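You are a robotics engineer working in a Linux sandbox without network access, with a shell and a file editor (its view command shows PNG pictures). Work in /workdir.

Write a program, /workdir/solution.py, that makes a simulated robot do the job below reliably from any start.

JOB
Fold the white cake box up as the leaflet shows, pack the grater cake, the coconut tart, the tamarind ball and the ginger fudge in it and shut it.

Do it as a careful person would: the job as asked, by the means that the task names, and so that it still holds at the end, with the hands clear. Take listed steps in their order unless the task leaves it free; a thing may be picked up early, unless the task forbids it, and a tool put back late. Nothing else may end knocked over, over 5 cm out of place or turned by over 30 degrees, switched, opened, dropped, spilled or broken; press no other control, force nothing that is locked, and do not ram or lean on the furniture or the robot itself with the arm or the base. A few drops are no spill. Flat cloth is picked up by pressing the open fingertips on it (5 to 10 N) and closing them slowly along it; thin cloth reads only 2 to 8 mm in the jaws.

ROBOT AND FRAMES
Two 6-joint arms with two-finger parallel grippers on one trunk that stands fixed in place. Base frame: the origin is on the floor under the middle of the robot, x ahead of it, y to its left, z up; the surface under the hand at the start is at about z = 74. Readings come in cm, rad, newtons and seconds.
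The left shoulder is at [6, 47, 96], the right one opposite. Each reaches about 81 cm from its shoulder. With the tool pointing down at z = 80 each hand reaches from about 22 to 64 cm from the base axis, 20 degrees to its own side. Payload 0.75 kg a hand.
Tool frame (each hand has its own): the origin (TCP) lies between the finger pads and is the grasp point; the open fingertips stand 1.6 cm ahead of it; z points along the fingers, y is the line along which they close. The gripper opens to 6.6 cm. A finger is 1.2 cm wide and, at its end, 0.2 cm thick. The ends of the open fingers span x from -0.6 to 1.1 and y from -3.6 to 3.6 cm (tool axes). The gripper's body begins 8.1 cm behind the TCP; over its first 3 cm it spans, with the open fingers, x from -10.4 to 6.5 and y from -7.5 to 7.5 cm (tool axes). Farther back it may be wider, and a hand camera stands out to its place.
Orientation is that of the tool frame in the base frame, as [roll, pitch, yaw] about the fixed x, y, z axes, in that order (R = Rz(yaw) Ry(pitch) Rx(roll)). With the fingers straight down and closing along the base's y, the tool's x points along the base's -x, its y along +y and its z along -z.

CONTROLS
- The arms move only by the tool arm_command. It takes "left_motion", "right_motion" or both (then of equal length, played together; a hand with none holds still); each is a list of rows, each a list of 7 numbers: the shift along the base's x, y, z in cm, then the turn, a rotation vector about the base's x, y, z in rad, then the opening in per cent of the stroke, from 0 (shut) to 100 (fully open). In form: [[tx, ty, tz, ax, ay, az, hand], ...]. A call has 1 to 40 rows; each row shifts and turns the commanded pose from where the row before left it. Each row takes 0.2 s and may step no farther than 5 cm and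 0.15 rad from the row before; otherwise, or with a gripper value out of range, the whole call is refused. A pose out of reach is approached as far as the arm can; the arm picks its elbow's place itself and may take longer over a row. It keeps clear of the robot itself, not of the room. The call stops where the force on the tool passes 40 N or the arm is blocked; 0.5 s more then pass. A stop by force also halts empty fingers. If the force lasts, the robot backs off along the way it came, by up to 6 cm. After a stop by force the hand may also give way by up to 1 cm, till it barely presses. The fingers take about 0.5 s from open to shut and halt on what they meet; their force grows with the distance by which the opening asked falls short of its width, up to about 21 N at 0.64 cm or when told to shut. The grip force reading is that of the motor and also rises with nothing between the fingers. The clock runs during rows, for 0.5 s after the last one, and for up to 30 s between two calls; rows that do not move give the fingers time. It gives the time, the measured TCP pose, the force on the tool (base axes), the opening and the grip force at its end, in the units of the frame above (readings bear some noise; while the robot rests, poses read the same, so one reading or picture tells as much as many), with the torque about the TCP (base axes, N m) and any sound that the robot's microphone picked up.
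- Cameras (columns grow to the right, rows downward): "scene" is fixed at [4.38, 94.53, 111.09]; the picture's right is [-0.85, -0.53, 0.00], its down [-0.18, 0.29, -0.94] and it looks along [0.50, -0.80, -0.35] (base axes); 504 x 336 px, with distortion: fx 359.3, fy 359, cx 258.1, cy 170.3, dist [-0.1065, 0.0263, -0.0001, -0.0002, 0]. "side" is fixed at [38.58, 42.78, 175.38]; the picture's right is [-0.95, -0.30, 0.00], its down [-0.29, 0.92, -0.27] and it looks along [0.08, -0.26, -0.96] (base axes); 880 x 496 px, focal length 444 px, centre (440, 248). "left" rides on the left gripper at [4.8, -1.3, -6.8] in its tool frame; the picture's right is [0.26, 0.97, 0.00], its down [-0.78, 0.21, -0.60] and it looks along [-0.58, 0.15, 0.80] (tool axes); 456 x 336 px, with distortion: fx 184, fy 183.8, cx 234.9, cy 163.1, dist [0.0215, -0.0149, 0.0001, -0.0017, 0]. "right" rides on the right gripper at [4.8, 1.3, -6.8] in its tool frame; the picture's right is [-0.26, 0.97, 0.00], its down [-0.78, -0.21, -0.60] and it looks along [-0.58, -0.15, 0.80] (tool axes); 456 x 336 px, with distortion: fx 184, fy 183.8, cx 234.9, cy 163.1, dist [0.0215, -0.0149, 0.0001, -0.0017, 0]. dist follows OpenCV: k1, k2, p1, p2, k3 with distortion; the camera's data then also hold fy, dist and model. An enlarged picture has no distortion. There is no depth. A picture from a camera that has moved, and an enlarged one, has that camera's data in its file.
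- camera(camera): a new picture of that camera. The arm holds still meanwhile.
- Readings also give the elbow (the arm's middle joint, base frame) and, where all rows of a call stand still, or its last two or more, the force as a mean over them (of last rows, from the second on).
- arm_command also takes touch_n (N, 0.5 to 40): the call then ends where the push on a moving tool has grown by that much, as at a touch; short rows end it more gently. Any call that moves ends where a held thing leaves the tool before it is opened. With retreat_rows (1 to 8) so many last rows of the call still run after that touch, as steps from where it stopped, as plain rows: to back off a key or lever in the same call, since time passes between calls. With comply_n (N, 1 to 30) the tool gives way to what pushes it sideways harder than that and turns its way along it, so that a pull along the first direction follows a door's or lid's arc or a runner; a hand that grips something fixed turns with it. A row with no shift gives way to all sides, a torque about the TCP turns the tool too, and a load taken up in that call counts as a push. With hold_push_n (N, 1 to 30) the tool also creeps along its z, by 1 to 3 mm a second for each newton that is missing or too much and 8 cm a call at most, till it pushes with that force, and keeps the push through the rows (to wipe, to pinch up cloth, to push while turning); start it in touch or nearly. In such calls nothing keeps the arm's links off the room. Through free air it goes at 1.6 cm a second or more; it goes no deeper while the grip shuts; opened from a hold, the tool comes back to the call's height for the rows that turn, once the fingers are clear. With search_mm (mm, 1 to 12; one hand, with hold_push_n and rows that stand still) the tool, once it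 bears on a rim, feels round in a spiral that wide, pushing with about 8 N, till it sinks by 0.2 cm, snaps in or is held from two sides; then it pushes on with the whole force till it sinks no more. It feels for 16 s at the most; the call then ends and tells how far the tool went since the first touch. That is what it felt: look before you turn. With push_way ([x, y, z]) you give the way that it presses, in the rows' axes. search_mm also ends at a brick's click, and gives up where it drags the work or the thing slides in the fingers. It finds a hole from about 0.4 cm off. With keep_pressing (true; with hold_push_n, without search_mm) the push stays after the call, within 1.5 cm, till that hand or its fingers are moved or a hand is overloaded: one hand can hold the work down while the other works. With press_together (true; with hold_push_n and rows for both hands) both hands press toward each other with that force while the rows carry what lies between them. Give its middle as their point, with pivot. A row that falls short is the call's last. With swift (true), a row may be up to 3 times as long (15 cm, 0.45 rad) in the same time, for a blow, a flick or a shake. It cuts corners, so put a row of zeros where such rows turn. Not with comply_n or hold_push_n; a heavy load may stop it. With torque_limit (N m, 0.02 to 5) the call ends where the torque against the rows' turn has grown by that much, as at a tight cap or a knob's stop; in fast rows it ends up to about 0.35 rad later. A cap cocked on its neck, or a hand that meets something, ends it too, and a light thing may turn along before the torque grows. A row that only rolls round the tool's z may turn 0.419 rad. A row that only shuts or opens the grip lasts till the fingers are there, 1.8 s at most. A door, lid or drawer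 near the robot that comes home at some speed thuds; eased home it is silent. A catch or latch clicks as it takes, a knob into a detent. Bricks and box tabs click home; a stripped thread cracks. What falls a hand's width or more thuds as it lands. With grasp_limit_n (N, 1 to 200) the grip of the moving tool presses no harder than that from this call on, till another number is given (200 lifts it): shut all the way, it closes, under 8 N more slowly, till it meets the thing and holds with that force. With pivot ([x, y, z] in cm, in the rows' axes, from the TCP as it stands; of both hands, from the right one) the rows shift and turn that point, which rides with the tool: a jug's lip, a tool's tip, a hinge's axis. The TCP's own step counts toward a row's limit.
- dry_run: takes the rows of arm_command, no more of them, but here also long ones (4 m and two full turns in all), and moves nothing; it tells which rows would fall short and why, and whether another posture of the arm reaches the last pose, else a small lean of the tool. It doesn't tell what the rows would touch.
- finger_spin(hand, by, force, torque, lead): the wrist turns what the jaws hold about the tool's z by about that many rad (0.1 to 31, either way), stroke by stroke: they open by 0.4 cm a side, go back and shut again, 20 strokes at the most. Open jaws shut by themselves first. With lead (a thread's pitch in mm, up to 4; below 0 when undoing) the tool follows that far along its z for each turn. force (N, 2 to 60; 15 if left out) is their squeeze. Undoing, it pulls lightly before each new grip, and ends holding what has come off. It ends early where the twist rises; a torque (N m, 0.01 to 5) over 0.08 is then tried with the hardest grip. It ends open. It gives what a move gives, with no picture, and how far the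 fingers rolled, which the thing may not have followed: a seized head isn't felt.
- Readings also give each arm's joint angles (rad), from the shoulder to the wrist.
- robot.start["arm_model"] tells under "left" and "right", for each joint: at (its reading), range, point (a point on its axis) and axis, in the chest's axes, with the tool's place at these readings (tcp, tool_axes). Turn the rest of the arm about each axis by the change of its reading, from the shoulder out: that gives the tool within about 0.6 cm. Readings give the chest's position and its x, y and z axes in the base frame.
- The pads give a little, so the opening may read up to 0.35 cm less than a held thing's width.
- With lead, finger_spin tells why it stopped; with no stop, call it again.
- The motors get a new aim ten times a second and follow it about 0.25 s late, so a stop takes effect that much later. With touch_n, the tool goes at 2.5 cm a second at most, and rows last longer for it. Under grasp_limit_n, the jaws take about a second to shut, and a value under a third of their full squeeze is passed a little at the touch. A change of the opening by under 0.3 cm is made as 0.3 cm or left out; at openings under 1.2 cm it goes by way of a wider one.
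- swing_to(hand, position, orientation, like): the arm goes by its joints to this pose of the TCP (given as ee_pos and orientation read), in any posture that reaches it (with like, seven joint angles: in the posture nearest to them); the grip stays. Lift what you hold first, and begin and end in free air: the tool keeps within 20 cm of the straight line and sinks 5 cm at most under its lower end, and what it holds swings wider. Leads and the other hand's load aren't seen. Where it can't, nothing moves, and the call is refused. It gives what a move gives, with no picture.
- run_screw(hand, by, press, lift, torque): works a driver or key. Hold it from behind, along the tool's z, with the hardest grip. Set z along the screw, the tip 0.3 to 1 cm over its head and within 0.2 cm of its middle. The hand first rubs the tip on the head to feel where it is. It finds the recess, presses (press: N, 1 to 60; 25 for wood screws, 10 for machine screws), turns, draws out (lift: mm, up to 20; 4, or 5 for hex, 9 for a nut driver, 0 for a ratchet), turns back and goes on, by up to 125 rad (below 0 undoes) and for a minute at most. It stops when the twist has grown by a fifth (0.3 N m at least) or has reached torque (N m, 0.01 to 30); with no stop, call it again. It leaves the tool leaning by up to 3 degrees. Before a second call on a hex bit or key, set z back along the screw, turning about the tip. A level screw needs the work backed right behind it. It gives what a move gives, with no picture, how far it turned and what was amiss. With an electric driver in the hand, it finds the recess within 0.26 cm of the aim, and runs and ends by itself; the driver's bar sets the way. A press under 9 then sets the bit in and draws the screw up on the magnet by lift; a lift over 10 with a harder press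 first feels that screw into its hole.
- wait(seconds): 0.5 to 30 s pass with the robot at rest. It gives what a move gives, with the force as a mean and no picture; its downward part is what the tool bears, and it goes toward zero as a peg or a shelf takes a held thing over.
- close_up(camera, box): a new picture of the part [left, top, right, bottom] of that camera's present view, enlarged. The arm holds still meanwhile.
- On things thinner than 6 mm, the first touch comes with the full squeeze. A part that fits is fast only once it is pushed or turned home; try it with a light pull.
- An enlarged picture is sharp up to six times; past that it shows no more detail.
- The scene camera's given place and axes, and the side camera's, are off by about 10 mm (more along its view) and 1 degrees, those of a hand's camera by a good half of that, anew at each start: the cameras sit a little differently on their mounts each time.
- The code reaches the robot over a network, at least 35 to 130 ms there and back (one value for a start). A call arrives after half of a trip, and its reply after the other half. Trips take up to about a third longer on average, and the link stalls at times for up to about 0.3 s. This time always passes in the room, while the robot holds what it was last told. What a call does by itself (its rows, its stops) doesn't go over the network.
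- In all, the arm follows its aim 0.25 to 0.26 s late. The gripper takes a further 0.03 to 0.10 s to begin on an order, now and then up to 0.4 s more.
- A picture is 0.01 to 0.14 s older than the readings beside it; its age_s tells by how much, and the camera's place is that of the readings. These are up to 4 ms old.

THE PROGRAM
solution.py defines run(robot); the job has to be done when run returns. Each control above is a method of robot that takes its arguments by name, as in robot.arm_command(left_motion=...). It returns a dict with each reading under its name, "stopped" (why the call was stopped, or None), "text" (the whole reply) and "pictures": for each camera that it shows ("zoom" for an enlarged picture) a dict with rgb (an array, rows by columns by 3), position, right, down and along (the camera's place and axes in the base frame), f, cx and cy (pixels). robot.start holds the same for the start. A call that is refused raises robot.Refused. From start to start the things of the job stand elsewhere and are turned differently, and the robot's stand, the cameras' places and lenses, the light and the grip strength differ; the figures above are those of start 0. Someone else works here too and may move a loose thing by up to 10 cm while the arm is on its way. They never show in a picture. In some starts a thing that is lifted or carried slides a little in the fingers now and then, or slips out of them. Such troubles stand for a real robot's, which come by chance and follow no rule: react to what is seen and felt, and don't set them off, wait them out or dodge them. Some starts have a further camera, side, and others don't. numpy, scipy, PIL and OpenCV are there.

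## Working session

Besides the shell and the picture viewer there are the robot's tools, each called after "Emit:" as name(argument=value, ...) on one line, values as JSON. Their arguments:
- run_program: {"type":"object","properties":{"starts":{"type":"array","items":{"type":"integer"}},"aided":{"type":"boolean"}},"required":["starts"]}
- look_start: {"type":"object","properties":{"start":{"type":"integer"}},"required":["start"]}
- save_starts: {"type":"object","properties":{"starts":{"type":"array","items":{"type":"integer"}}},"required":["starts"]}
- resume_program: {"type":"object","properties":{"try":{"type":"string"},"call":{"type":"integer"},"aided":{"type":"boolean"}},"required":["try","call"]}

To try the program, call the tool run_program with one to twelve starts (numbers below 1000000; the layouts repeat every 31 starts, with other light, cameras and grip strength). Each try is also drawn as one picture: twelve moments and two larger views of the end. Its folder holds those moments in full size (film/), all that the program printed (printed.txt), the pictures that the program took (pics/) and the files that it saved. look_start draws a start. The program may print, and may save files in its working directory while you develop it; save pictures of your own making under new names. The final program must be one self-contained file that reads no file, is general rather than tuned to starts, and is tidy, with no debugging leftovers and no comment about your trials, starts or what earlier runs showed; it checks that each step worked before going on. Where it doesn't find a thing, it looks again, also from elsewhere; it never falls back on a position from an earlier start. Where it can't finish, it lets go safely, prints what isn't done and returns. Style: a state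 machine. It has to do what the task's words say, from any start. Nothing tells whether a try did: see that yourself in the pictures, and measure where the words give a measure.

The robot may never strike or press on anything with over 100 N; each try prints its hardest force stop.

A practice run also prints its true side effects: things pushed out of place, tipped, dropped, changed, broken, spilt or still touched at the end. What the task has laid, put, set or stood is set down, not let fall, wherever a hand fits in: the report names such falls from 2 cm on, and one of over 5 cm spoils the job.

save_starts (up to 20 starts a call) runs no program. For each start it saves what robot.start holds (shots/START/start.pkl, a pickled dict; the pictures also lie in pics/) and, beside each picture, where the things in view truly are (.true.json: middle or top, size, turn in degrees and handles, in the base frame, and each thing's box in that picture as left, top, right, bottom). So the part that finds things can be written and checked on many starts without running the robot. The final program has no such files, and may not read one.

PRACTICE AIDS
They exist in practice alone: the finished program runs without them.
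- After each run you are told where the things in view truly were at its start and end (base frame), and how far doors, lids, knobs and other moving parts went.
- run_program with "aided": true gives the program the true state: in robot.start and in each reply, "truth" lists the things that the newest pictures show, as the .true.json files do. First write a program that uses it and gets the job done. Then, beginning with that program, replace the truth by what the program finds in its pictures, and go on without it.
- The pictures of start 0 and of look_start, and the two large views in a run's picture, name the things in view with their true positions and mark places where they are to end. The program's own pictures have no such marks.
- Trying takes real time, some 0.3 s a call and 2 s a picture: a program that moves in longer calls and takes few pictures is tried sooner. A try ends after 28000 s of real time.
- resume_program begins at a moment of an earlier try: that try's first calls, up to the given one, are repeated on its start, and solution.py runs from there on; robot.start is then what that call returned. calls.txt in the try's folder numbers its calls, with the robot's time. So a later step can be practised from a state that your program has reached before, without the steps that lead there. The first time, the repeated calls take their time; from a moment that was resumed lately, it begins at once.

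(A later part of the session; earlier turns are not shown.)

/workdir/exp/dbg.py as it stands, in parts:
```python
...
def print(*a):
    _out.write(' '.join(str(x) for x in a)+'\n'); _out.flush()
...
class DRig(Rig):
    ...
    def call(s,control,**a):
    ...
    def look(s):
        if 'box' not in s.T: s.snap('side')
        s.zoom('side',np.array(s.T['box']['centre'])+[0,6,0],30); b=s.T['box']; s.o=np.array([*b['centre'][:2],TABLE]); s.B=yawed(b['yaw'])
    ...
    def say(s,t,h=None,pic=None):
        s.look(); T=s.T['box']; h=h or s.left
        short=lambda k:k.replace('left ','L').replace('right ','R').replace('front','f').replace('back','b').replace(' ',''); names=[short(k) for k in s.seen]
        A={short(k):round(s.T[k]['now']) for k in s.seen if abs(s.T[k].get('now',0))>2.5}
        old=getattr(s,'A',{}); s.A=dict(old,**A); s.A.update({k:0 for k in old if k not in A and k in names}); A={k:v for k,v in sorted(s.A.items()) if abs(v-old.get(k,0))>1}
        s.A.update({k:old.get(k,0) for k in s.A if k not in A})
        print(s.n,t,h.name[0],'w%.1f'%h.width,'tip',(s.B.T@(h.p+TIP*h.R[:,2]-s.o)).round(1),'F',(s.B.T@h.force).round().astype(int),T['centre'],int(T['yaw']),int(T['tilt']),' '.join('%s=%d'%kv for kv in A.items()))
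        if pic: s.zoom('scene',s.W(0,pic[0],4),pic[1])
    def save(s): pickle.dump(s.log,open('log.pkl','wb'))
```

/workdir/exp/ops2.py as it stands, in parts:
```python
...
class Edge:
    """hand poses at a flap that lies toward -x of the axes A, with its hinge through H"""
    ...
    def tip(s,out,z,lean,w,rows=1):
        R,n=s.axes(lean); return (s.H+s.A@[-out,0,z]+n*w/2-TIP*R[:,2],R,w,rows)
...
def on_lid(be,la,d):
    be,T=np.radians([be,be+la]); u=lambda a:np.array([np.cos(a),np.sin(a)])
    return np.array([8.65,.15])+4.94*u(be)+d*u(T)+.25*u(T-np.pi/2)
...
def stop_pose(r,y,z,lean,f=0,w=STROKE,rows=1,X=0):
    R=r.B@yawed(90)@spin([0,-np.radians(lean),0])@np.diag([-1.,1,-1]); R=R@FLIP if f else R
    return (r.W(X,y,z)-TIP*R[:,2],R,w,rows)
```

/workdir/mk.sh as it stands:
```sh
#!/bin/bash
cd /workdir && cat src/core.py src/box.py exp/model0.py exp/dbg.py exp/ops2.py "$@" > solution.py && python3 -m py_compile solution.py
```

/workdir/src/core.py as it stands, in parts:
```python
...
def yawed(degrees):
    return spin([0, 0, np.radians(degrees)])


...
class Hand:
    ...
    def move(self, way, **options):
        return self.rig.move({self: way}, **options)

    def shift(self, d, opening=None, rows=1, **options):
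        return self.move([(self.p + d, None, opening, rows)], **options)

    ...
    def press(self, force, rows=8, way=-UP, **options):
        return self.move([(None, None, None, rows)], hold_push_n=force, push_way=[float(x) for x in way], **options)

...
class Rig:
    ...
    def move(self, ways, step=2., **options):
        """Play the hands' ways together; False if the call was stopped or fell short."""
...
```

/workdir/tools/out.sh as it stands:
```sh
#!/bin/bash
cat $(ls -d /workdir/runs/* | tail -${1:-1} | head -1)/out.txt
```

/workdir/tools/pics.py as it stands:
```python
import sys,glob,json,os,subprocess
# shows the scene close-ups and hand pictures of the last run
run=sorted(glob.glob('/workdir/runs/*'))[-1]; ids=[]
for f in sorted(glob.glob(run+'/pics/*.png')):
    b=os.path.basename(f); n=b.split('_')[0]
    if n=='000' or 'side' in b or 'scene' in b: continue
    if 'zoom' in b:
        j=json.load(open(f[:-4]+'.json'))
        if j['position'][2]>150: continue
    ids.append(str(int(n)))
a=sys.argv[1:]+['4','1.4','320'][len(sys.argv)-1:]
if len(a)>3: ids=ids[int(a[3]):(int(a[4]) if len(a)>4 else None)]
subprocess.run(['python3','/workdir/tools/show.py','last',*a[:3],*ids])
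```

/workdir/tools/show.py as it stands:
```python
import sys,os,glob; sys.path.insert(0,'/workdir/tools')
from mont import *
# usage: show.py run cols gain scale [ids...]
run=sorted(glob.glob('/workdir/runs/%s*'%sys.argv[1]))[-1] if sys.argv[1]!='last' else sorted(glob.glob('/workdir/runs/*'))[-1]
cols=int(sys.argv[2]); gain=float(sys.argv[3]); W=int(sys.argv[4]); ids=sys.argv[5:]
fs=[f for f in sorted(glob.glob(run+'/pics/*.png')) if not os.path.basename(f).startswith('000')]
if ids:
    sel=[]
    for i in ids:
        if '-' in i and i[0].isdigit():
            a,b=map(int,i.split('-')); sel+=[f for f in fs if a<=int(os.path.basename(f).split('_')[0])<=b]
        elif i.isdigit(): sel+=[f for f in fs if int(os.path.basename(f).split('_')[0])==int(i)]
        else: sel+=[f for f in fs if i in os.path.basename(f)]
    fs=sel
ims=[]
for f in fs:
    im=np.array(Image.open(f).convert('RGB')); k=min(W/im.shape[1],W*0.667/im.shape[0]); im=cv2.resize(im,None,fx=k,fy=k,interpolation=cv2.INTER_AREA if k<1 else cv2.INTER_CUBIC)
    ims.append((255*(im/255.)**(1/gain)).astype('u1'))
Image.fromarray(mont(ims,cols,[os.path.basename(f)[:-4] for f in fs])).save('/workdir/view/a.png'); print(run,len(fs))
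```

Emit:
resume_program(try="104_start0", call=692, aided=true)

```text
start 0: the program ran to its end; ended at 1110 s after 38 calls; force stops 0; side effects: sweet box lid is still touched; picture: runs/105_start0/film.png
truly, at the start (base frame, cm): white cake box middle [41.0, 19.8, 74.1], turned 17.0 degrees; grater cake middle [45.0, -8.2, 75.5], turned -69.0 degrees; white cake box inside top [41.0, 19.9, 74.3], turned 17.0 degrees; coconut tart middle [47.3, -15.9, 75.4], turned -73.0 degrees; tamarind ball middle [53.0, -5.7, 75.7], turned -73.0 degrees; ginger fudge middle [55.4, -13.4, 75.4], turned 7.0 degrees; white cake box left side middle [30.9, 16.7, 74.1], turned to 0.0 degrees (shut 90.0, open 0.0); white cake box left front ear middle [34.1, 5.9, 74.1], turned to -0.0 degrees (shut 90.0, open 0.0); white cake box front wall middle [44.2, 9.1, 74.1], turned to -0.0 degrees (shut 90.0, open 0.0); white cake box wall top middle [45.0, 6.4, 74.1], turned to -0.0 degrees (shut 90.0, open 0.0); white cake box left back ear middle [27.7, 27.3, 74.1], turned to 0.0 degrees (shut 90.0, open 0.0); cooling tray middle [50.2, -10.8, 74.6], turned -73.0 degrees; white cake box inner wall middle [45.8, 3.8, 74.1], turned to 0.0 degrees (shut 90.0, open 0.0); white cake box back wall middle [37.9, 30.4, 74.1], turned to -0.0 degrees (shut 90.0, open 0.0); white cake box right side middle [51.2, 22.8, 74.1], turned to 0.0 degrees (shut 90.0, open 0.0); white cake box right front ear middle [54.4, 12.0, 74.1], turned to -0.0 degrees (shut 90.0, open 0.0)
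truly, at the end (base frame, cm): white cake box middle [37.5, 7.4, 74.1], turned -8.0 degrees; grater cake middle [40.1, 2.7, 75.4], turned -101.0 degrees; white cake box inside top [37.6, 7.6, 74.3], turned -8.0 degrees; coconut tart middle [34.2, 3.7, 75.3], turned -68.0 degrees; tamarind ball middle [41.1, 8.6, 75.6], turned -66.0 degrees; ginger fudge middle [35.3, 9.5, 75.3], turned 82.0 degrees; white cake box lid middle [37.7, 8.6, 82.5], turned to 64.9 degrees (shut 90.0, open 0.0); white cake box back wall middle [38.8, 15.9, 76.6], turned to 90.5 degrees (shut 90.0, open 0.0); white cake box lid flap middle [36.3, -0.7, 86.1], turned to 18.1 degrees (shut 90.0, open 0.0); white cake box right lid wing middle [44.9, 6.4, 80.9], turned to 97.6 degrees (shut 90.0, open 0.0); white cake box left lid wing middle [30.2, 8.6, 80.9], turned to 97.6 degrees (shut 90.0, open 0.0); white cake box right back ear middle [44.1, 14.8, 76.6], turned to 90.0 degrees (shut 90.0, open 0.0); white cake box left back ear middle [33.4, 16.3, 76.6], turned to 93.3 degrees (shut 90.0, open 0.0); white cake box right side middle [45.6, 6.2, 76.6], turned to 89.9 degrees (shut 90.0, open 0.0); white cake box left side middle [29.4, 8.6, 76.6], turned to 88.9 degrees (shut 90.0, open 0.0); white cake box wall top middle [36.3, -0.9, 79.1], turned to 84.3 degrees (shut 90.0, open 0.0)
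truly, parts that move: white cake box left side turns from 90 (shut) to 0 (open) degrees: 0 at the start, 0 to 89 on the way, 88.9 at the end; white cake box left front ear turns from 90 (shut) to 0 (open) degrees: -0 at the start, -0 to -0 on the way, -0 at the end; white cake box front wall turns from 90 (shut) to 0 (open) degrees: -0 at the start, -0 to 89.5 on the way, 89.4 at the end; white cake box wall top turns from 90 (shut) to 0 (open) degrees: -0 at the start, -0 to 84.3 on the way, 84.3 at the end; white cake box left back ear turns from 90 (shut) to 0 (open) degrees: 0 at the start, 0 to 93.4 on the way, 93.3 at the end; white cake box inner wall turns from 90 (shut) to 0 (open) degrees: 0 at the start, 0 to 94.8 on the way, 94.8 at the end; white cake box back wall turns from 90 (shut) to 0 (open) degrees: -0 at the start, -0 to 90.6 on the way, 90.5 at the end; white cake box right side turns from 90 (shut) to 0 (open) degrees: 0 at the start, 0 to 90 on the way, 89.9 at the end
```

```bash
cd /workdir && tools/out.sh | grep -v "^[a-z]* [a-z]* {"; python3 tools/pics.py 4 1.4 380
```

```text
4 back r w3.0 tip [  0.  -13.   11.1] F [-1  0 -6] [37.8, 11.0, 74.1] -8 0 Lbear=93 Llidwing=98 Rbear=91 Rlidwing=98 Rside=90 bwall=90 fwall=89 lid=57 lidflap=38 walltop=84
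8 lowered l w0.0 tip [0.2 3.8 8.6] F [-8  6  3] [37.4, 7.6, 74.1] -9 0 innerwall=95 lid=50
11 tuck (-11, 11) r w3.0 tip [ -0.2 -10.2  11.1] F [ 5  9 -5] [37.4, 7.6, 74.1] -9 0 
14 tuck (-9.3, 9.8) r w3.0 tip [ 0.2 -8.3 10.6] F [-4 -8  3] [37.4, 7.6, 74.1] -9 0 
17 tuck (-8.1, 8.9) r w3.0 tip [-0.  -7.1  9.1] F [-4 -8  3] [37.4, 7.5, 74.1] -9 0 
20 tuck (-7, 8.4) r w3.0 tip [-0.1 -6.1  8.5] F [-4 -8  4] [37.4, 7.5, 74.1] -9 0 
23 in r w3.0 tip [-0.2 -7.2  5.6] F [ 2 -9  2] [37.8, 7.4, 74.1] -8 0 lid=64 lidflap=33
26 out r w3.0 tip [ -0.2 -10.3   8.6] F [ 4  8 -8] [37.6, 7.4, 74.1] -9 0 lid=73 lidflap=-5
  ! 28 left  n: row 1 (row 1: joint 6 at its end (1 is at the shoulder); short by 0.7 cm and 0.035 rad)
30 pressed l w0.0 tip [0.  2.9 6.2] F [-1  3  8] [37.6, 7.4, 74.1] -9 0 lid=75 lidflap=-14
MARK 31
  ! 32 left  n: row 1 (row 1: joint 6 at its end (1 is at the shoulder); short by 1.1 cm and 0.0 rad)
33 off l w0.0 tip [-0.1  2.9  6.8] F [ 8 -5 -4] [37.6, 7.4, 74.1] -8 0 lid=70 lidflap=15
37 end l w0.0 tip [-0.1  3.   7.3] F [ 3 -2 -2] [37.5, 7.4, 74.1] -8 0 Lside=89 lid=65 lidflap=18
/workdir/runs/105_start0 12
```

View /workdir/view/a.png

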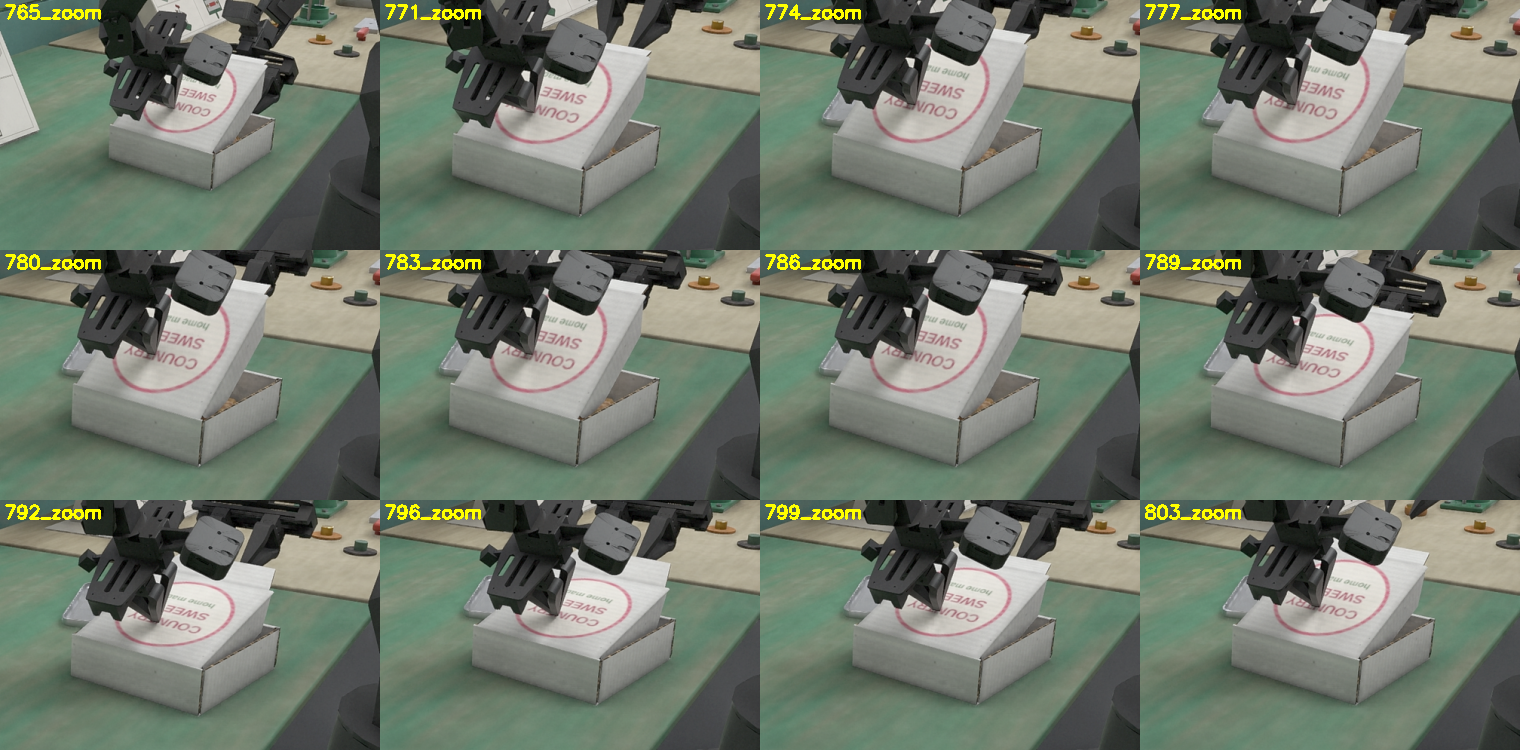

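```bash
cd /workdir && cat > exp/e76.py <<'EOF'
def run(robot):
    r=DRig(robot); r.look(); h=r.left; g=r.right; h.opening=0; g.opening=6.6; print(h.q)
    e=Edge(r.o,r.B@yawed(270),-15); L=lambda la,d,lean,rows=5:e.tip(*(on_lid(90,la,d)-[0,.55]),lean,0,rows)
    G=lambda y,z,rows=4:stop_pose(r,y+.9,z+.3,48,w=3,rows=rows)
    h.move([L(62,7,40),L(69,9.5,40)]); r.say('lowered',pic=(-4,14)); print(h.q)
    g.move([G(-14,4.5),G(-14,11.5)]); r.say('back',g,pic=(-4,14))
    for p in ((-11,11),(-9.3,9.8),(-8.1,8.9),(-7,8.4)): g.move([G(*p)]); r.say('tuck %s'%(p,),g,pic=(-4,14))
    r.move({h:[L(83,9.5,40,8)],g:[G(-7.3,6.1,8)]}); r.say('in',g,pic=(-4,14))
    g.move([G(-12,8)]); r.say('out',g,pic=(-4,14))
    h.move([L(88,9.5,40)]); h.press(4,8); r.say('pressed',pic=(0,14)); print('MARK',r.n); h.shift(r.B@[0,8,10]); r.say('off',pic=(0,14)); r.right.shift(r.B@[0,-4,6]); r.call('wait',seconds=30); r.say('end',pic=(0,14))
    r.save()
EOF
./mk.sh exp/e76.py
```

```text
(no output)
```

Emit:
resume_program(try="104_start0", call=692, aided=true)

```text
start 0: the program ran to its end; ended at 1112 s after 38 calls; force stops 0; side effects: sweet box lid is still touched; picture: runs/106_start0/film.png
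truly, at the start (base frame, cm): white cake box middle [41.0, 19.8, 74.1], turned 17.0 degrees; grater cake middle [45.0, -8.2, 75.5], turned -69.0 degrees; white cake box inside top [41.0, 19.9, 74.3], turned 17.0 degrees; coconut tart middle [47.3, -15.9, 75.4], turned -73.0 degrees; tamarind ball middle [53.0, -5.7, 75.7], turned -73.0 degrees; ginger fudge middle [55.4, -13.4, 75.4], turned 7.0 degrees; white cake box left side middle [30.9, 16.7, 74.1], turned to 0.0 degrees (shut 90.0, open 0.0); white cake box left front ear middle [34.1, 5.9, 74.1], turned to -0.0 degrees (shut 90.0, open 0.0); white cake box front wall middle [44.2, 9.1, 74.1], turned to -0.0 degrees (shut 90.0, open 0.0); white cake box wall top middle [45.0, 6.4, 74.1], turned to -0.0 degrees (shut 90.0, open 0.0); white cake box left back ear middle [27.7, 27.3, 74.1], turned to 0.0 degrees (shut 90.0, open 0.0); cooling tray middle [50.2, -10.8, 74.6], turned -73.0 degrees; white cake box inner wall middle [45.8, 3.8, 74.1], turned to 0.0 degrees (shut 90.0, open 0.0); white cake box back wall middle [37.9, 30.4, 74.1], turned to -0.0 degrees (shut 90.0, open 0.0); white cake box right side middle [51.2, 22.8, 74.1], turned to 0.0 degrees (shut 90.0, open 0.0); white cake box right front ear middle [54.4, 12.0, 74.1], turned to -0.0 degrees (shut 90.0, open 0.0)
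truly, at the end (base frame, cm): white cake box middle [37.9, 14.1, 74.1], turned -5.0 degrees; grater cake middle [40.7, 9.1, 75.4], turned -97.0 degrees; white cake box inside top [37.9, 14.3, 74.3], turned -5.0 degrees; coconut tart middle [34.8, 9.5, 75.3], turned -64.0 degrees; tamarind ball middle [41.5, 15.1, 75.6], turned -63.0 degrees; ginger fudge middle [35.4, 15.6, 75.3], turned 86.0 degrees; white cake box lid flap middle [37.9, 14.5, 93.4], turned to 30.3 degrees (shut 90.0, open 0.0); white cake box lid middle [38.4, 20.6, 85.5], turned to 57.4 degrees (shut 90.0, open 0.0); white cake box right lid wing middle [45.7, 18.1, 84.8], turned to 97.6 degrees (shut 90.0, open 0.0); white cake box left lid wing middle [30.8, 19.4, 84.8], turned to 97.3 degrees (shut 90.0, open 0.0); white cake box wall top middle [37.1, 5.8, 79.1], turned to 84.2 degrees (shut 90.0, open 0.0); white cake box front wall middle [37.1, 5.4, 76.6], turned to 89.4 degrees (shut 90.0, open 0.0); white cake box inner wall middle [37.2, 6.2, 76.7], turned to 94.9 degrees (shut 90.0, open 0.0); white cake box right back ear middle [44.0, 22.0, 76.6], turned to 88.0 degrees (shut 90.0, open 0.0); white cake box back wall middle [38.7, 23.8, 76.4], turned to 64.4 degrees (shut 90.0, open 0.0); white cake box left back ear middle [33.2, 22.9, 76.6], turned to 88.4 degrees (shut 90.0, open 0.0)
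truly, parts that move: white cake box left side turns from 90 (shut) to 0 (open) degrees: 0 at the start, 0 to 89 on the way, 89 at the end; white cake box left front ear turns from 90 (shut) to 0 (open) degrees: -0 at the start, -0 to 89.6 on the way, 89.6 at the end; white cake box front wall turns from 90 (shut) to 0 (open) degrees: -0 at the start, -0 to 89.5 on the way, 89.4 at the end; white cake box wall top turns from 90 (shut) to 0 (open) degrees: -0 at the start, -0 to 84.3 on the way, 84.2 at the end; white cake box left back ear turns from 90 (shut) to 0 (open) degrees: 0 at the start, 0 to 93.3 on the way, 88.4 at the end; white cake box inner wall turns from 90 (shut) to 0 (open) degrees: 0 at the start, 0 to 94.9 on the way, 94.9 at the end; white cake box back wall turns from 90 (shut) to 0 (open) degrees: -0 at the start, -0 to 90.6 on the way, 64.4 at the end; white cake box right side turns from 90 (shut) to 0 (open) degrees: 0 at the start, 0 to 90 on the way, 89.9 at the end
```

```bash
cd /workdir && tools/out.sh | grep -v "^[a-z]* [a-z]* {"; python3 tools/pics.py 4 1.4 380
```

```text
[0.5  0.46 1.94 1.03 0.76 2.71]
4 lowered l w0.0 tip [ 0.3 -0.5  8.8] F [-9  7  5] [37.9, 11.1, 74.1] -8 0 Llidwing=98 Lside=89 Rlidwing=98 Rside=90 bwall=90 fwall=89 innerwall=95 lid=66 lidflap=38 walltop=84
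[0.54 0.61 1.62 0.87 1.08 2.94]
8 back r w3.0 tip [ -0.  -13.1  11. ] F [-1  1 -7] [37.9, 11.1, 74.1] -8 0 
11 tuck (-11, 11) r w3.0 tip [  0.1 -10.1  11.6] F [ -5 -10   3] [37.9, 11.1, 74.1] -8 0 
14 tuck (-9.3, 9.8) r w3.0 tip [ 0.1 -8.5 10. ] F [-4 -7  4] [37.9, 11.1, 74.1] -8 0 lidflap=64
17 tuck (-8.1, 8.9) r w3.0 tip [-0.  -7.7  9.1] F [ -6 -10   4] [37.9, 11.5, 74.1] -7 0 bwall=85 lid=73 lidflap=75
20 tuck (-7, 8.4) r w3.0 tip [-0.  -7.4  8.6] F [-4 -9  4] [38.0, 12.8, 74.1] -7 0 lid=75 lidflap=86
23 in r w3.0 tip [ 0.  -7.7  6.5] F [ -4 -10   6] [37.9, 14.1, 74.1] -5 0 bwall=87 lid=88 lidflap=46
26 out r w3.0 tip [ -0.3 -11.    7.8] F [ 6  9 -6] [37.9, 14.1, 74.1] -5 0 lidflap=42
30 pressed l w0.0 tip [ 0.2 -4.1  5.3] F [-9  5  8] [37.9, 14.1, 74.1] -5 0 bwall=90 lidflap=17
MARK 31
33 off l w0.0 tip [ 0.4  4.  14.9] F [12 -4 -4] [37.9, 14.1, 74.1] -5 0 bwall=66 lid=57 lidflap=30
37 end l w0.0 tip [ 0.2  4.2 15.3] F [ 3 -1 -2] [37.9, 14.1, 74.1] -5 0 Lfear=90 bwall=64
/workdir/runs/106_start0 12
```

View /workdir/view/a.png

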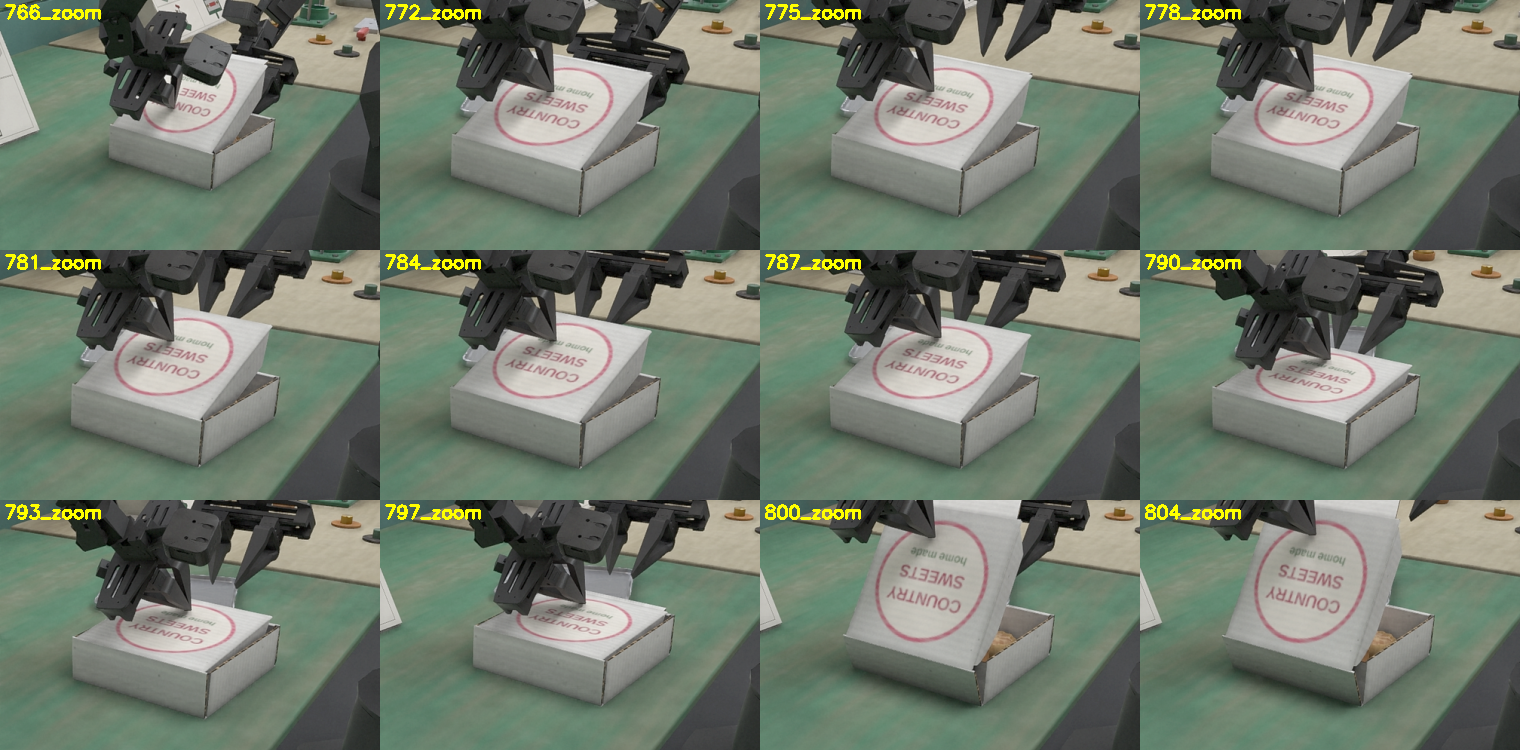

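```bash
cd /workdir; ls; ls exp | tail -20; cat src/core.py; cat src/box.py
```

```text
__pycache__
exp
mk.sh
pics
runs
shots
solution.py
src
start0
tools
view
e66.py
e67.py
e68.py
e69.py
e7.py
e70.py
e71.py
e72.py
e73.py
e74.py
e75.py
e76.py
e8.py
e9.py
kin.py
lib.py
model0.py
ops.py
ops2.py
ops2_old.py
import numpy as np
import cv2
from scipy.spatial.transform import Rotation

TABLE = 74.0
UP = np.array([0., 0., 1.])
STROKE = 6.6
TIP = 1.6
FLIP = np.diag([-1., -1., 1.])


# ---------------------------------------------------------------- geometry

def unit(v):
    v = np.asarray(v, float)
    return v / np.linalg.norm(v)


def spin(v):
    """Rotation matrix of a rotation vector."""
    return cv2.Rodrigues(np.asarray(v, float))[0]


def rotvec(R):
    return Rotation.from_matrix(R).as_rotvec()


def yawed(degrees):
    return spin([0, 0, np.radians(degrees)])


def frame(z, y):
    """Tool axes with the fingers along z that close along y."""
    z = unit(z)
    y = unit(y - z * (z @ y))
    return np.array([np.cross(y, z), y, z]).T


# ---------------------------------------------------------------- arms

class Kinematics:
    """Closed-form model of one arm, used to choose postures that keep off the joints' ends."""
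    JOINTS = [0, 1, 3, 4, 5, 6]
    FRICTION = np.array([.003, .0175, .009, .004, .005, .004])
    HULL = np.array([[0, 7.5, -8.1], [0, -7.5, -8.1], [0, 7.5, -11], [0, -7.5, -11], [-10.4, 2, -8.1],
                     [-10.4, -2, -8.1], [6.5, 2.5, -6.5], [6.5, -2.5, -6.5], [0, 0, -20]])

    def __init__(self, model, chest):
        self.at = np.array(model['at'])[self.JOINTS]
        self.low, self.high = np.array(model['range'])[self.JOINTS].T
        self.axes = np.array([unit(a) for a in np.array(model['axis'])[self.JOINTS]])
        self.points = np.array(model['point'])[self.JOINTS] + chest
        self.shoulder, elbow, wrist = self.points[[1, 2, 4]]
        u, _, v = np.linalg.svd(np.array(model['tool_axes']).T)
        self.tool = u @ v
        self.offset = self.tool.T @ (np.array(model['tcp']) + chest - wrist)
        self.upper, self.fore = np.linalg.norm(elbow - self.shoulder), np.linalg.norm(wrist - elbow)
        self.zero = self.arm_angles(wrist)
        self.wrist_axes = frame(self.axes[3], self.axes[4])
        self.straight = self.tool.T @ spin(self.axes[4] * self.at[4]) @ self.wrist_axes

    def arm_angles(self, wrist):
        d = wrist - self.shoulder
        n, a, b = np.linalg.norm(d), self.upper, self.fore
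        lift = np.arccos(np.clip((a * a + n * n - b * b) / (2 * a * n), -1, 1))
        bend = np.arccos(np.clip((a * a + b * b - n * n) / (2 * a * b), -1, 1))
        return np.array([np.arctan2(d[1], d[0]) * self.axes[0, 2], -np.arcsin(d[2] / n) - lift, -bend])

    def orientation(self, q):
        R = np.eye(3)
        for axis, angle in zip(self.axes, q - self.at):
            R = R @ spin(axis * angle)
        return R @ self.tool

    def lag(self, q, p, sense):
        """Shift and turn by which friction keeps the tool at p behind its command when the joints move so."""
        R, origin, shift, turn = np.eye(3), np.zeros(3), np.zeros(3), np.zeros(3)
        joints = []
        for axis, point, angle in zip(self.axes, self.points, q - self.at):
            joints.append((R @ axis, R @ point + origin))
            R = R @ spin(axis * angle)
            origin = joints[-1][1] - R @ point
        friction = self.FRICTION * [1, np.linalg.norm((joints[4][1] - self.shoulder)[:2]) / 45, 1, 1, 1, 1]
        for (axis, point), angle in zip(joints, friction * sense):
            shift, turn = shift + angle * np.cross(axis, p - point), turn + angle * axis
        return shift, turn

    def postures(self, p, R, near):
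        """Both wrist solutions for a pose, the one nearer to the joints `near` first."""
        d = self.arm_angles(p - R @ self.offset) - self.zero
        A = spin(self.axes[0] * d[0]) @ spin(self.axes[1] * d[1]) @ spin(self.axes[2] * d[2])
        M = self.wrist_axes.T @ A.T @ R @ self.straight
        a, b, c = np.arctan2(M[1, 2], M[0, 2]), np.arccos(np.clip(M[2, 2], -1, 1)), np.arctan2(M[2, 1], -M[2, 0])
        found = []
        for w in ((a, b, c), (a + np.pi, -b, c + np.pi)):
            q = np.r_[self.at[:3] + d, self.at[3] + w[0], w[1], self.at[5] + w[2]]
            q[[3, 5]] += 2 * np.pi * np.round((near - q)[[3, 5]] / (2 * np.pi))
            found.append(q)
        return sorted(found, key=lambda q: np.abs(q - near).sum())

    def margin(self, q, p, R):
        """Room (about rad) to the joints' ends, the wrist's dead point, the table and the robot's stand."""
        hull = p + self.HULL @ R.T
        stretch = self.upper + self.fore - np.linalg.norm(p - R @ self.offset - self.shoulder)
        stand = np.maximum(hull[:, 0] - 19, hull[:, 2] - 86).min()
        return min((q - self.low).min(), (self.high - q).min(), stretch / 3, abs(q[4]) - .12,
                   (hull[:, 2].min() - TABLE) / 8, stand / 8)

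    def follow(self, q, way):
        """Joints at the end of straight moves through the poses, and the least margin on the way."""
        worst = np.inf
        for (p, R, *_), (P, Q, *_) in zip([way[0]] + way[:-1], way):
            turn = rotvec(Q @ R.T)
            n = int(max(np.linalg.norm(P - p) / 5, np.linalg.norm(turn) / .2)) + 1
            for k in range(1, n + 1):
                pose = p + (P - p) * k / n, spin(turn * k / n) @ R
                q = self.postures(*pose, q)[0]
                worst = min(worst, self.margin(q, *pose))
        return q, worst

    def best(self, ways):
        """Of {key: (way, cost)}, the one with most room: (score, key, first joints)."""
        found = []
        for key, (way, cost) in ways.items():
            q = max(self.postures(*way[0][:2], np.zeros(6)), key=lambda q: q[4])
            found.append((min(self.follow(q, way)[1], .25) - cost, key, q))
        return max(found, key=lambda f: f[0])


class Hand:
    """One arm: its readings, the opening last asked of it and the way in which each joint last moved."""

    def __init__(self, rig, name, start):
        self.rig, self.name = rig, name
        self.kin = Kinematics(start['arm_model'][name], np.array(start['chest position']))
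        self.opening, self.sense = min(STROKE, self.width), np.zeros(6)

    p = property(lambda self: np.array(self.rig.now[self.name + '_ee_pos'], float))
    R = property(lambda self: Rotation.from_euler('xyz', self.rig.now[self.name + '_orientation']).as_matrix())
    q = property(lambda self: np.array(self.rig.now[self.name + '_joint angles'])[Kinematics.JOINTS])
    tip = property(lambda self: self.p + TIP * self.R[:, 2])
    width = property(lambda self: self.rig.now[self.name + '_width'])
    force = property(lambda self: np.array(self.rig.now[self.name + '_ft_force']))

    def poses(self, way, step):
        """Short steps from here through waypoints (position, orientation, opening[, least rows]); None keeps a value."""
        p, R, w = self.p, self.R, self.opening
        yield p, R, w
        for P, Q, W, *least in way:
            P, Q, W = (p if P is None else P), (R if Q is None else Q), (w if W is None else W)
            turn = rotvec(Q @ R.T)
            n = int(max(np.ceil(np.linalg.norm(P - p) / step), np.ceil(np.linalg.norm(turn) / .13), 1, *least))
            for k in np.arange(1, n + 1) / n:
                yield p + (P - p) * k, spin(turn * k) @ R, w + (W - w) * k
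            p, R, w = P, Q, W

    def rows(self, way, step):
        """Rows for a way, each ahead of the wanted pose by what the joints' friction takes."""
        rows, q, last = [], self.q, None
        for p, R, w in self.poses(way, step):
            q, before = self.kin.postures(p, R, q)[0], q
            if last:
                self.sense = np.clip(self.sense + (q - before) / .0015, -1, 1)
            shift, turn = self.kin.lag(q, p, self.sense)
            aim = p + shift, spin(turn) @ R
            if last:
                shift, turn = aim[0] - last[0], rotvec(aim[1] @ last[1].T)
                n = int(max(np.linalg.norm(shift) / 4.9, np.linalg.norm(turn) / .149)) + 1
                rows += [[float(x) for x in (*shift / n, *turn / n, np.clip(w / STROKE * 100, 0, 100))]] * n
            last, self.opening = aim, w
        return rows

    def move(self, way, **options):
        return self.rig.move({self: way}, **options)

    def shift(self, d, opening=None, rows=1, **options):
        return self.move([(self.p + d, None, opening, rows)], **options)

    def grip(self, opening, rows=4, **options):
        return self.move([(None, None, opening, rows)], **options)

    def press(self, force, rows=8, way=-UP, **options):
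        return self.move([(None, None, None, rows)], hold_push_n=force, push_way=[float(x) for x in way], **options)

    def reach(self, p, R, opening=None, within=.2):
        """Go to a pose through free air, and trim till the reading agrees."""
        for _ in range(3):
            if np.linalg.norm(p - self.p) < within and np.linalg.norm(rotvec(R @ self.R.T)) < within / 6:
                break
            if not self.move([(p, R, opening, 2)]):
                return False
        return True

    def fly(self, p, R, opening, q, height):
        """Rise to a height over the table, cross to above p with the wrist turning toward the joints q, and sink."""
        start, q0 = self.p, self.q
        a, b = (np.r_[x[:2], max(x[2], TABLE + height)] for x in (start, p))
        n = int(np.abs(q - q0).max() / .5) + 1
        way = [(a, self.R, None)] if a[2] > start[2] + .5 else []
        way += [(a + (b - a) * k / n, self.kin.orientation(q0 + (q - q0) * k / n), opening) for k in range(1, n)]
        return self.move(way + [(b, R, opening), (p, R, opening)], step=3.5)


class Rig:
    """The robot with its latest readings."""

    def __init__(self, robot, start):
        self.robot, self.now = robot, dict(robot.start)
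        self.left, self.right = Hand(self, 'left', start), Hand(self, 'right', start)

    def call(self, control, **arguments):
        reply = getattr(self.robot, control)(**arguments)
        self.now.update(reply)
        return reply

    def move(self, ways, step=2., **options):
        """Play the hands' ways together; False if the call was stopped or fell short."""
        rows = {hand: hand.rows(way, step) for hand, way in ways.items()}
        before = {hand: hand.q for hand in ways}
        n = max(map(len, rows.values()))
        for own in rows.values():
            own += [[0.] * 6 + own[-1][6:]] * (n - len(own))
        for k in range(0, n, 40):
            reply = self.call('arm_command', **{h.name + '_motion': r[k:k + 40] for h, r in rows.items()}, **options)
            done = not reply['stopped'] and 'out of reach' not in reply['text']
            if not done:
                break
        if not done or 'hold_push_n' in options:
            for hand, q in before.items():
                hand.sense = np.clip(hand.sense + (hand.q - q) / .003, -1, 1) * done
        return done


# ---------------------------------------------------------------- the box

CARD = .3


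def mirrored(half):
    return half + [(-x, y) for x, y in half[::-1]]


def blank():
    """The flat blank, cm: name -> (parent, point on the crease, way out from it, outline). Y runs toward the lid."""
    panels = {
        'base': (None, (0, 0), (0, 1), mirrored([(8.15, -8.65), (8.15, 8.65)])),
        'front wall': ('base', (0, -8.65), (0, -1), mirrored([(8.25, -13.56), (8.25, -8.65)])),
        'wall top': ('front wall', (0, -13.56), (0, -1), mirrored([(7.85, -14.24), (7.85, -13.56)])),
        'inner wall': ('wall top', (0, -14.24), (0, -1), mirrored([(7.55, -18.87), (7.55, -14.24)])),
        'back wall': ('base', (0, 8.65), (0, 1), mirrored([(8.12, 8.65), (8.12, 13.59)])),
        'lid': ('back wall', (0, 13.59), (0, 1), mirrored([(7.72, 13.59), (7.72, 29.86)])),
        'lid flap': ('lid', (0, 29.86), (0, 1), mirrored([(7.25, 29.86), (6.05, 33.83)]))}
    for side, s in (('left ', -1), ('right ', 1)):
        for name, parent, crease, out, outline in (
                ('side', 'base', (8.15, 0), (1, 0), [(8.15, -8.35), (13.05, -8.35), (13.05, 8.35), (8.15, 8.35)]),
                ('front ear', side + 'side', (8.15, -8.33), (0, -1),
                 [(8.44, -14.27), (11.8, -14.27), (12.8, -12.3), (12.8, -8.33), (8.44, -8.33)]),
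                ('back ear', side + 'side', (8.15, 8.33), (0, 1),
                 [(8.44, 8.33), (12.8, 8.33), (12.8, 11.94), (11.8, 13.92), (8.44, 13.92)]),
                ('lid wing', 'lid', (7.66, 0), (1, 0), [(7.66, 14.2), (9.3, 14.85), (10.15, 15.8), (10.9, 17.1),
                                                        (11.76, 18.66), (11.76, 27.5), (7.66, 29.05)])):
            panels[side + name] = (parent, (s * crease[0], crease[1]), (s * out[0], out[1]),
                                   [(s * x, y) for x, y in outline[::s]])
    return panels


PANELS = blank()


class Box:
    """Where the box stands (middle of the base's underside, axes) and how far each crease is folded, in degrees."""

    def __init__(self, origin, axes, folds=()):
        self.origin, self.axes = np.array(origin, float), axes
        self.folds = {**dict.fromkeys(PANELS, 0.), **dict(folds)}

    yaw = property(lambda self: np.degrees(np.arctan2(self.axes[1, 0], self.axes[0, 0])))

    def folded(self, **folds):
        return Box(self.origin, self.axes, {**self.folds, **{k.replace('_', ' '): v for k, v in folds.items()}})

    def placement(self, name):
        """Turn and shift that take a panel from the flat blank to where it is."""
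        parent, crease, out, _ = PANELS[name]
        if parent is None:
            return self.axes, self.origin
        R, t = self.placement(parent)
        turn, crease = spin(np.radians(self.folds[name]) * np.array([out[1], -out[0], 0.])), np.r_[crease, CARD / 2]
        return R @ turn, t + R @ (crease - turn @ crease)

    def at(self, x, y, z=0., on='base'):
        R, t = self.placement(on)
        return t + R @ [x, y, z]

    def crease(self, name, along=0.):
        """A point under a crease, and axes in which the unfolded panel lies toward -x."""
        parent, (x, y), (u, v), _ = PANELS[name]
        R, t = self.placement(parent)
        return t + R @ [x + along * abs(v), y + along * abs(u), 0], R @ np.array([[-u, v, 0], [-v, -u, 0], [0, 0, 1.]])
```

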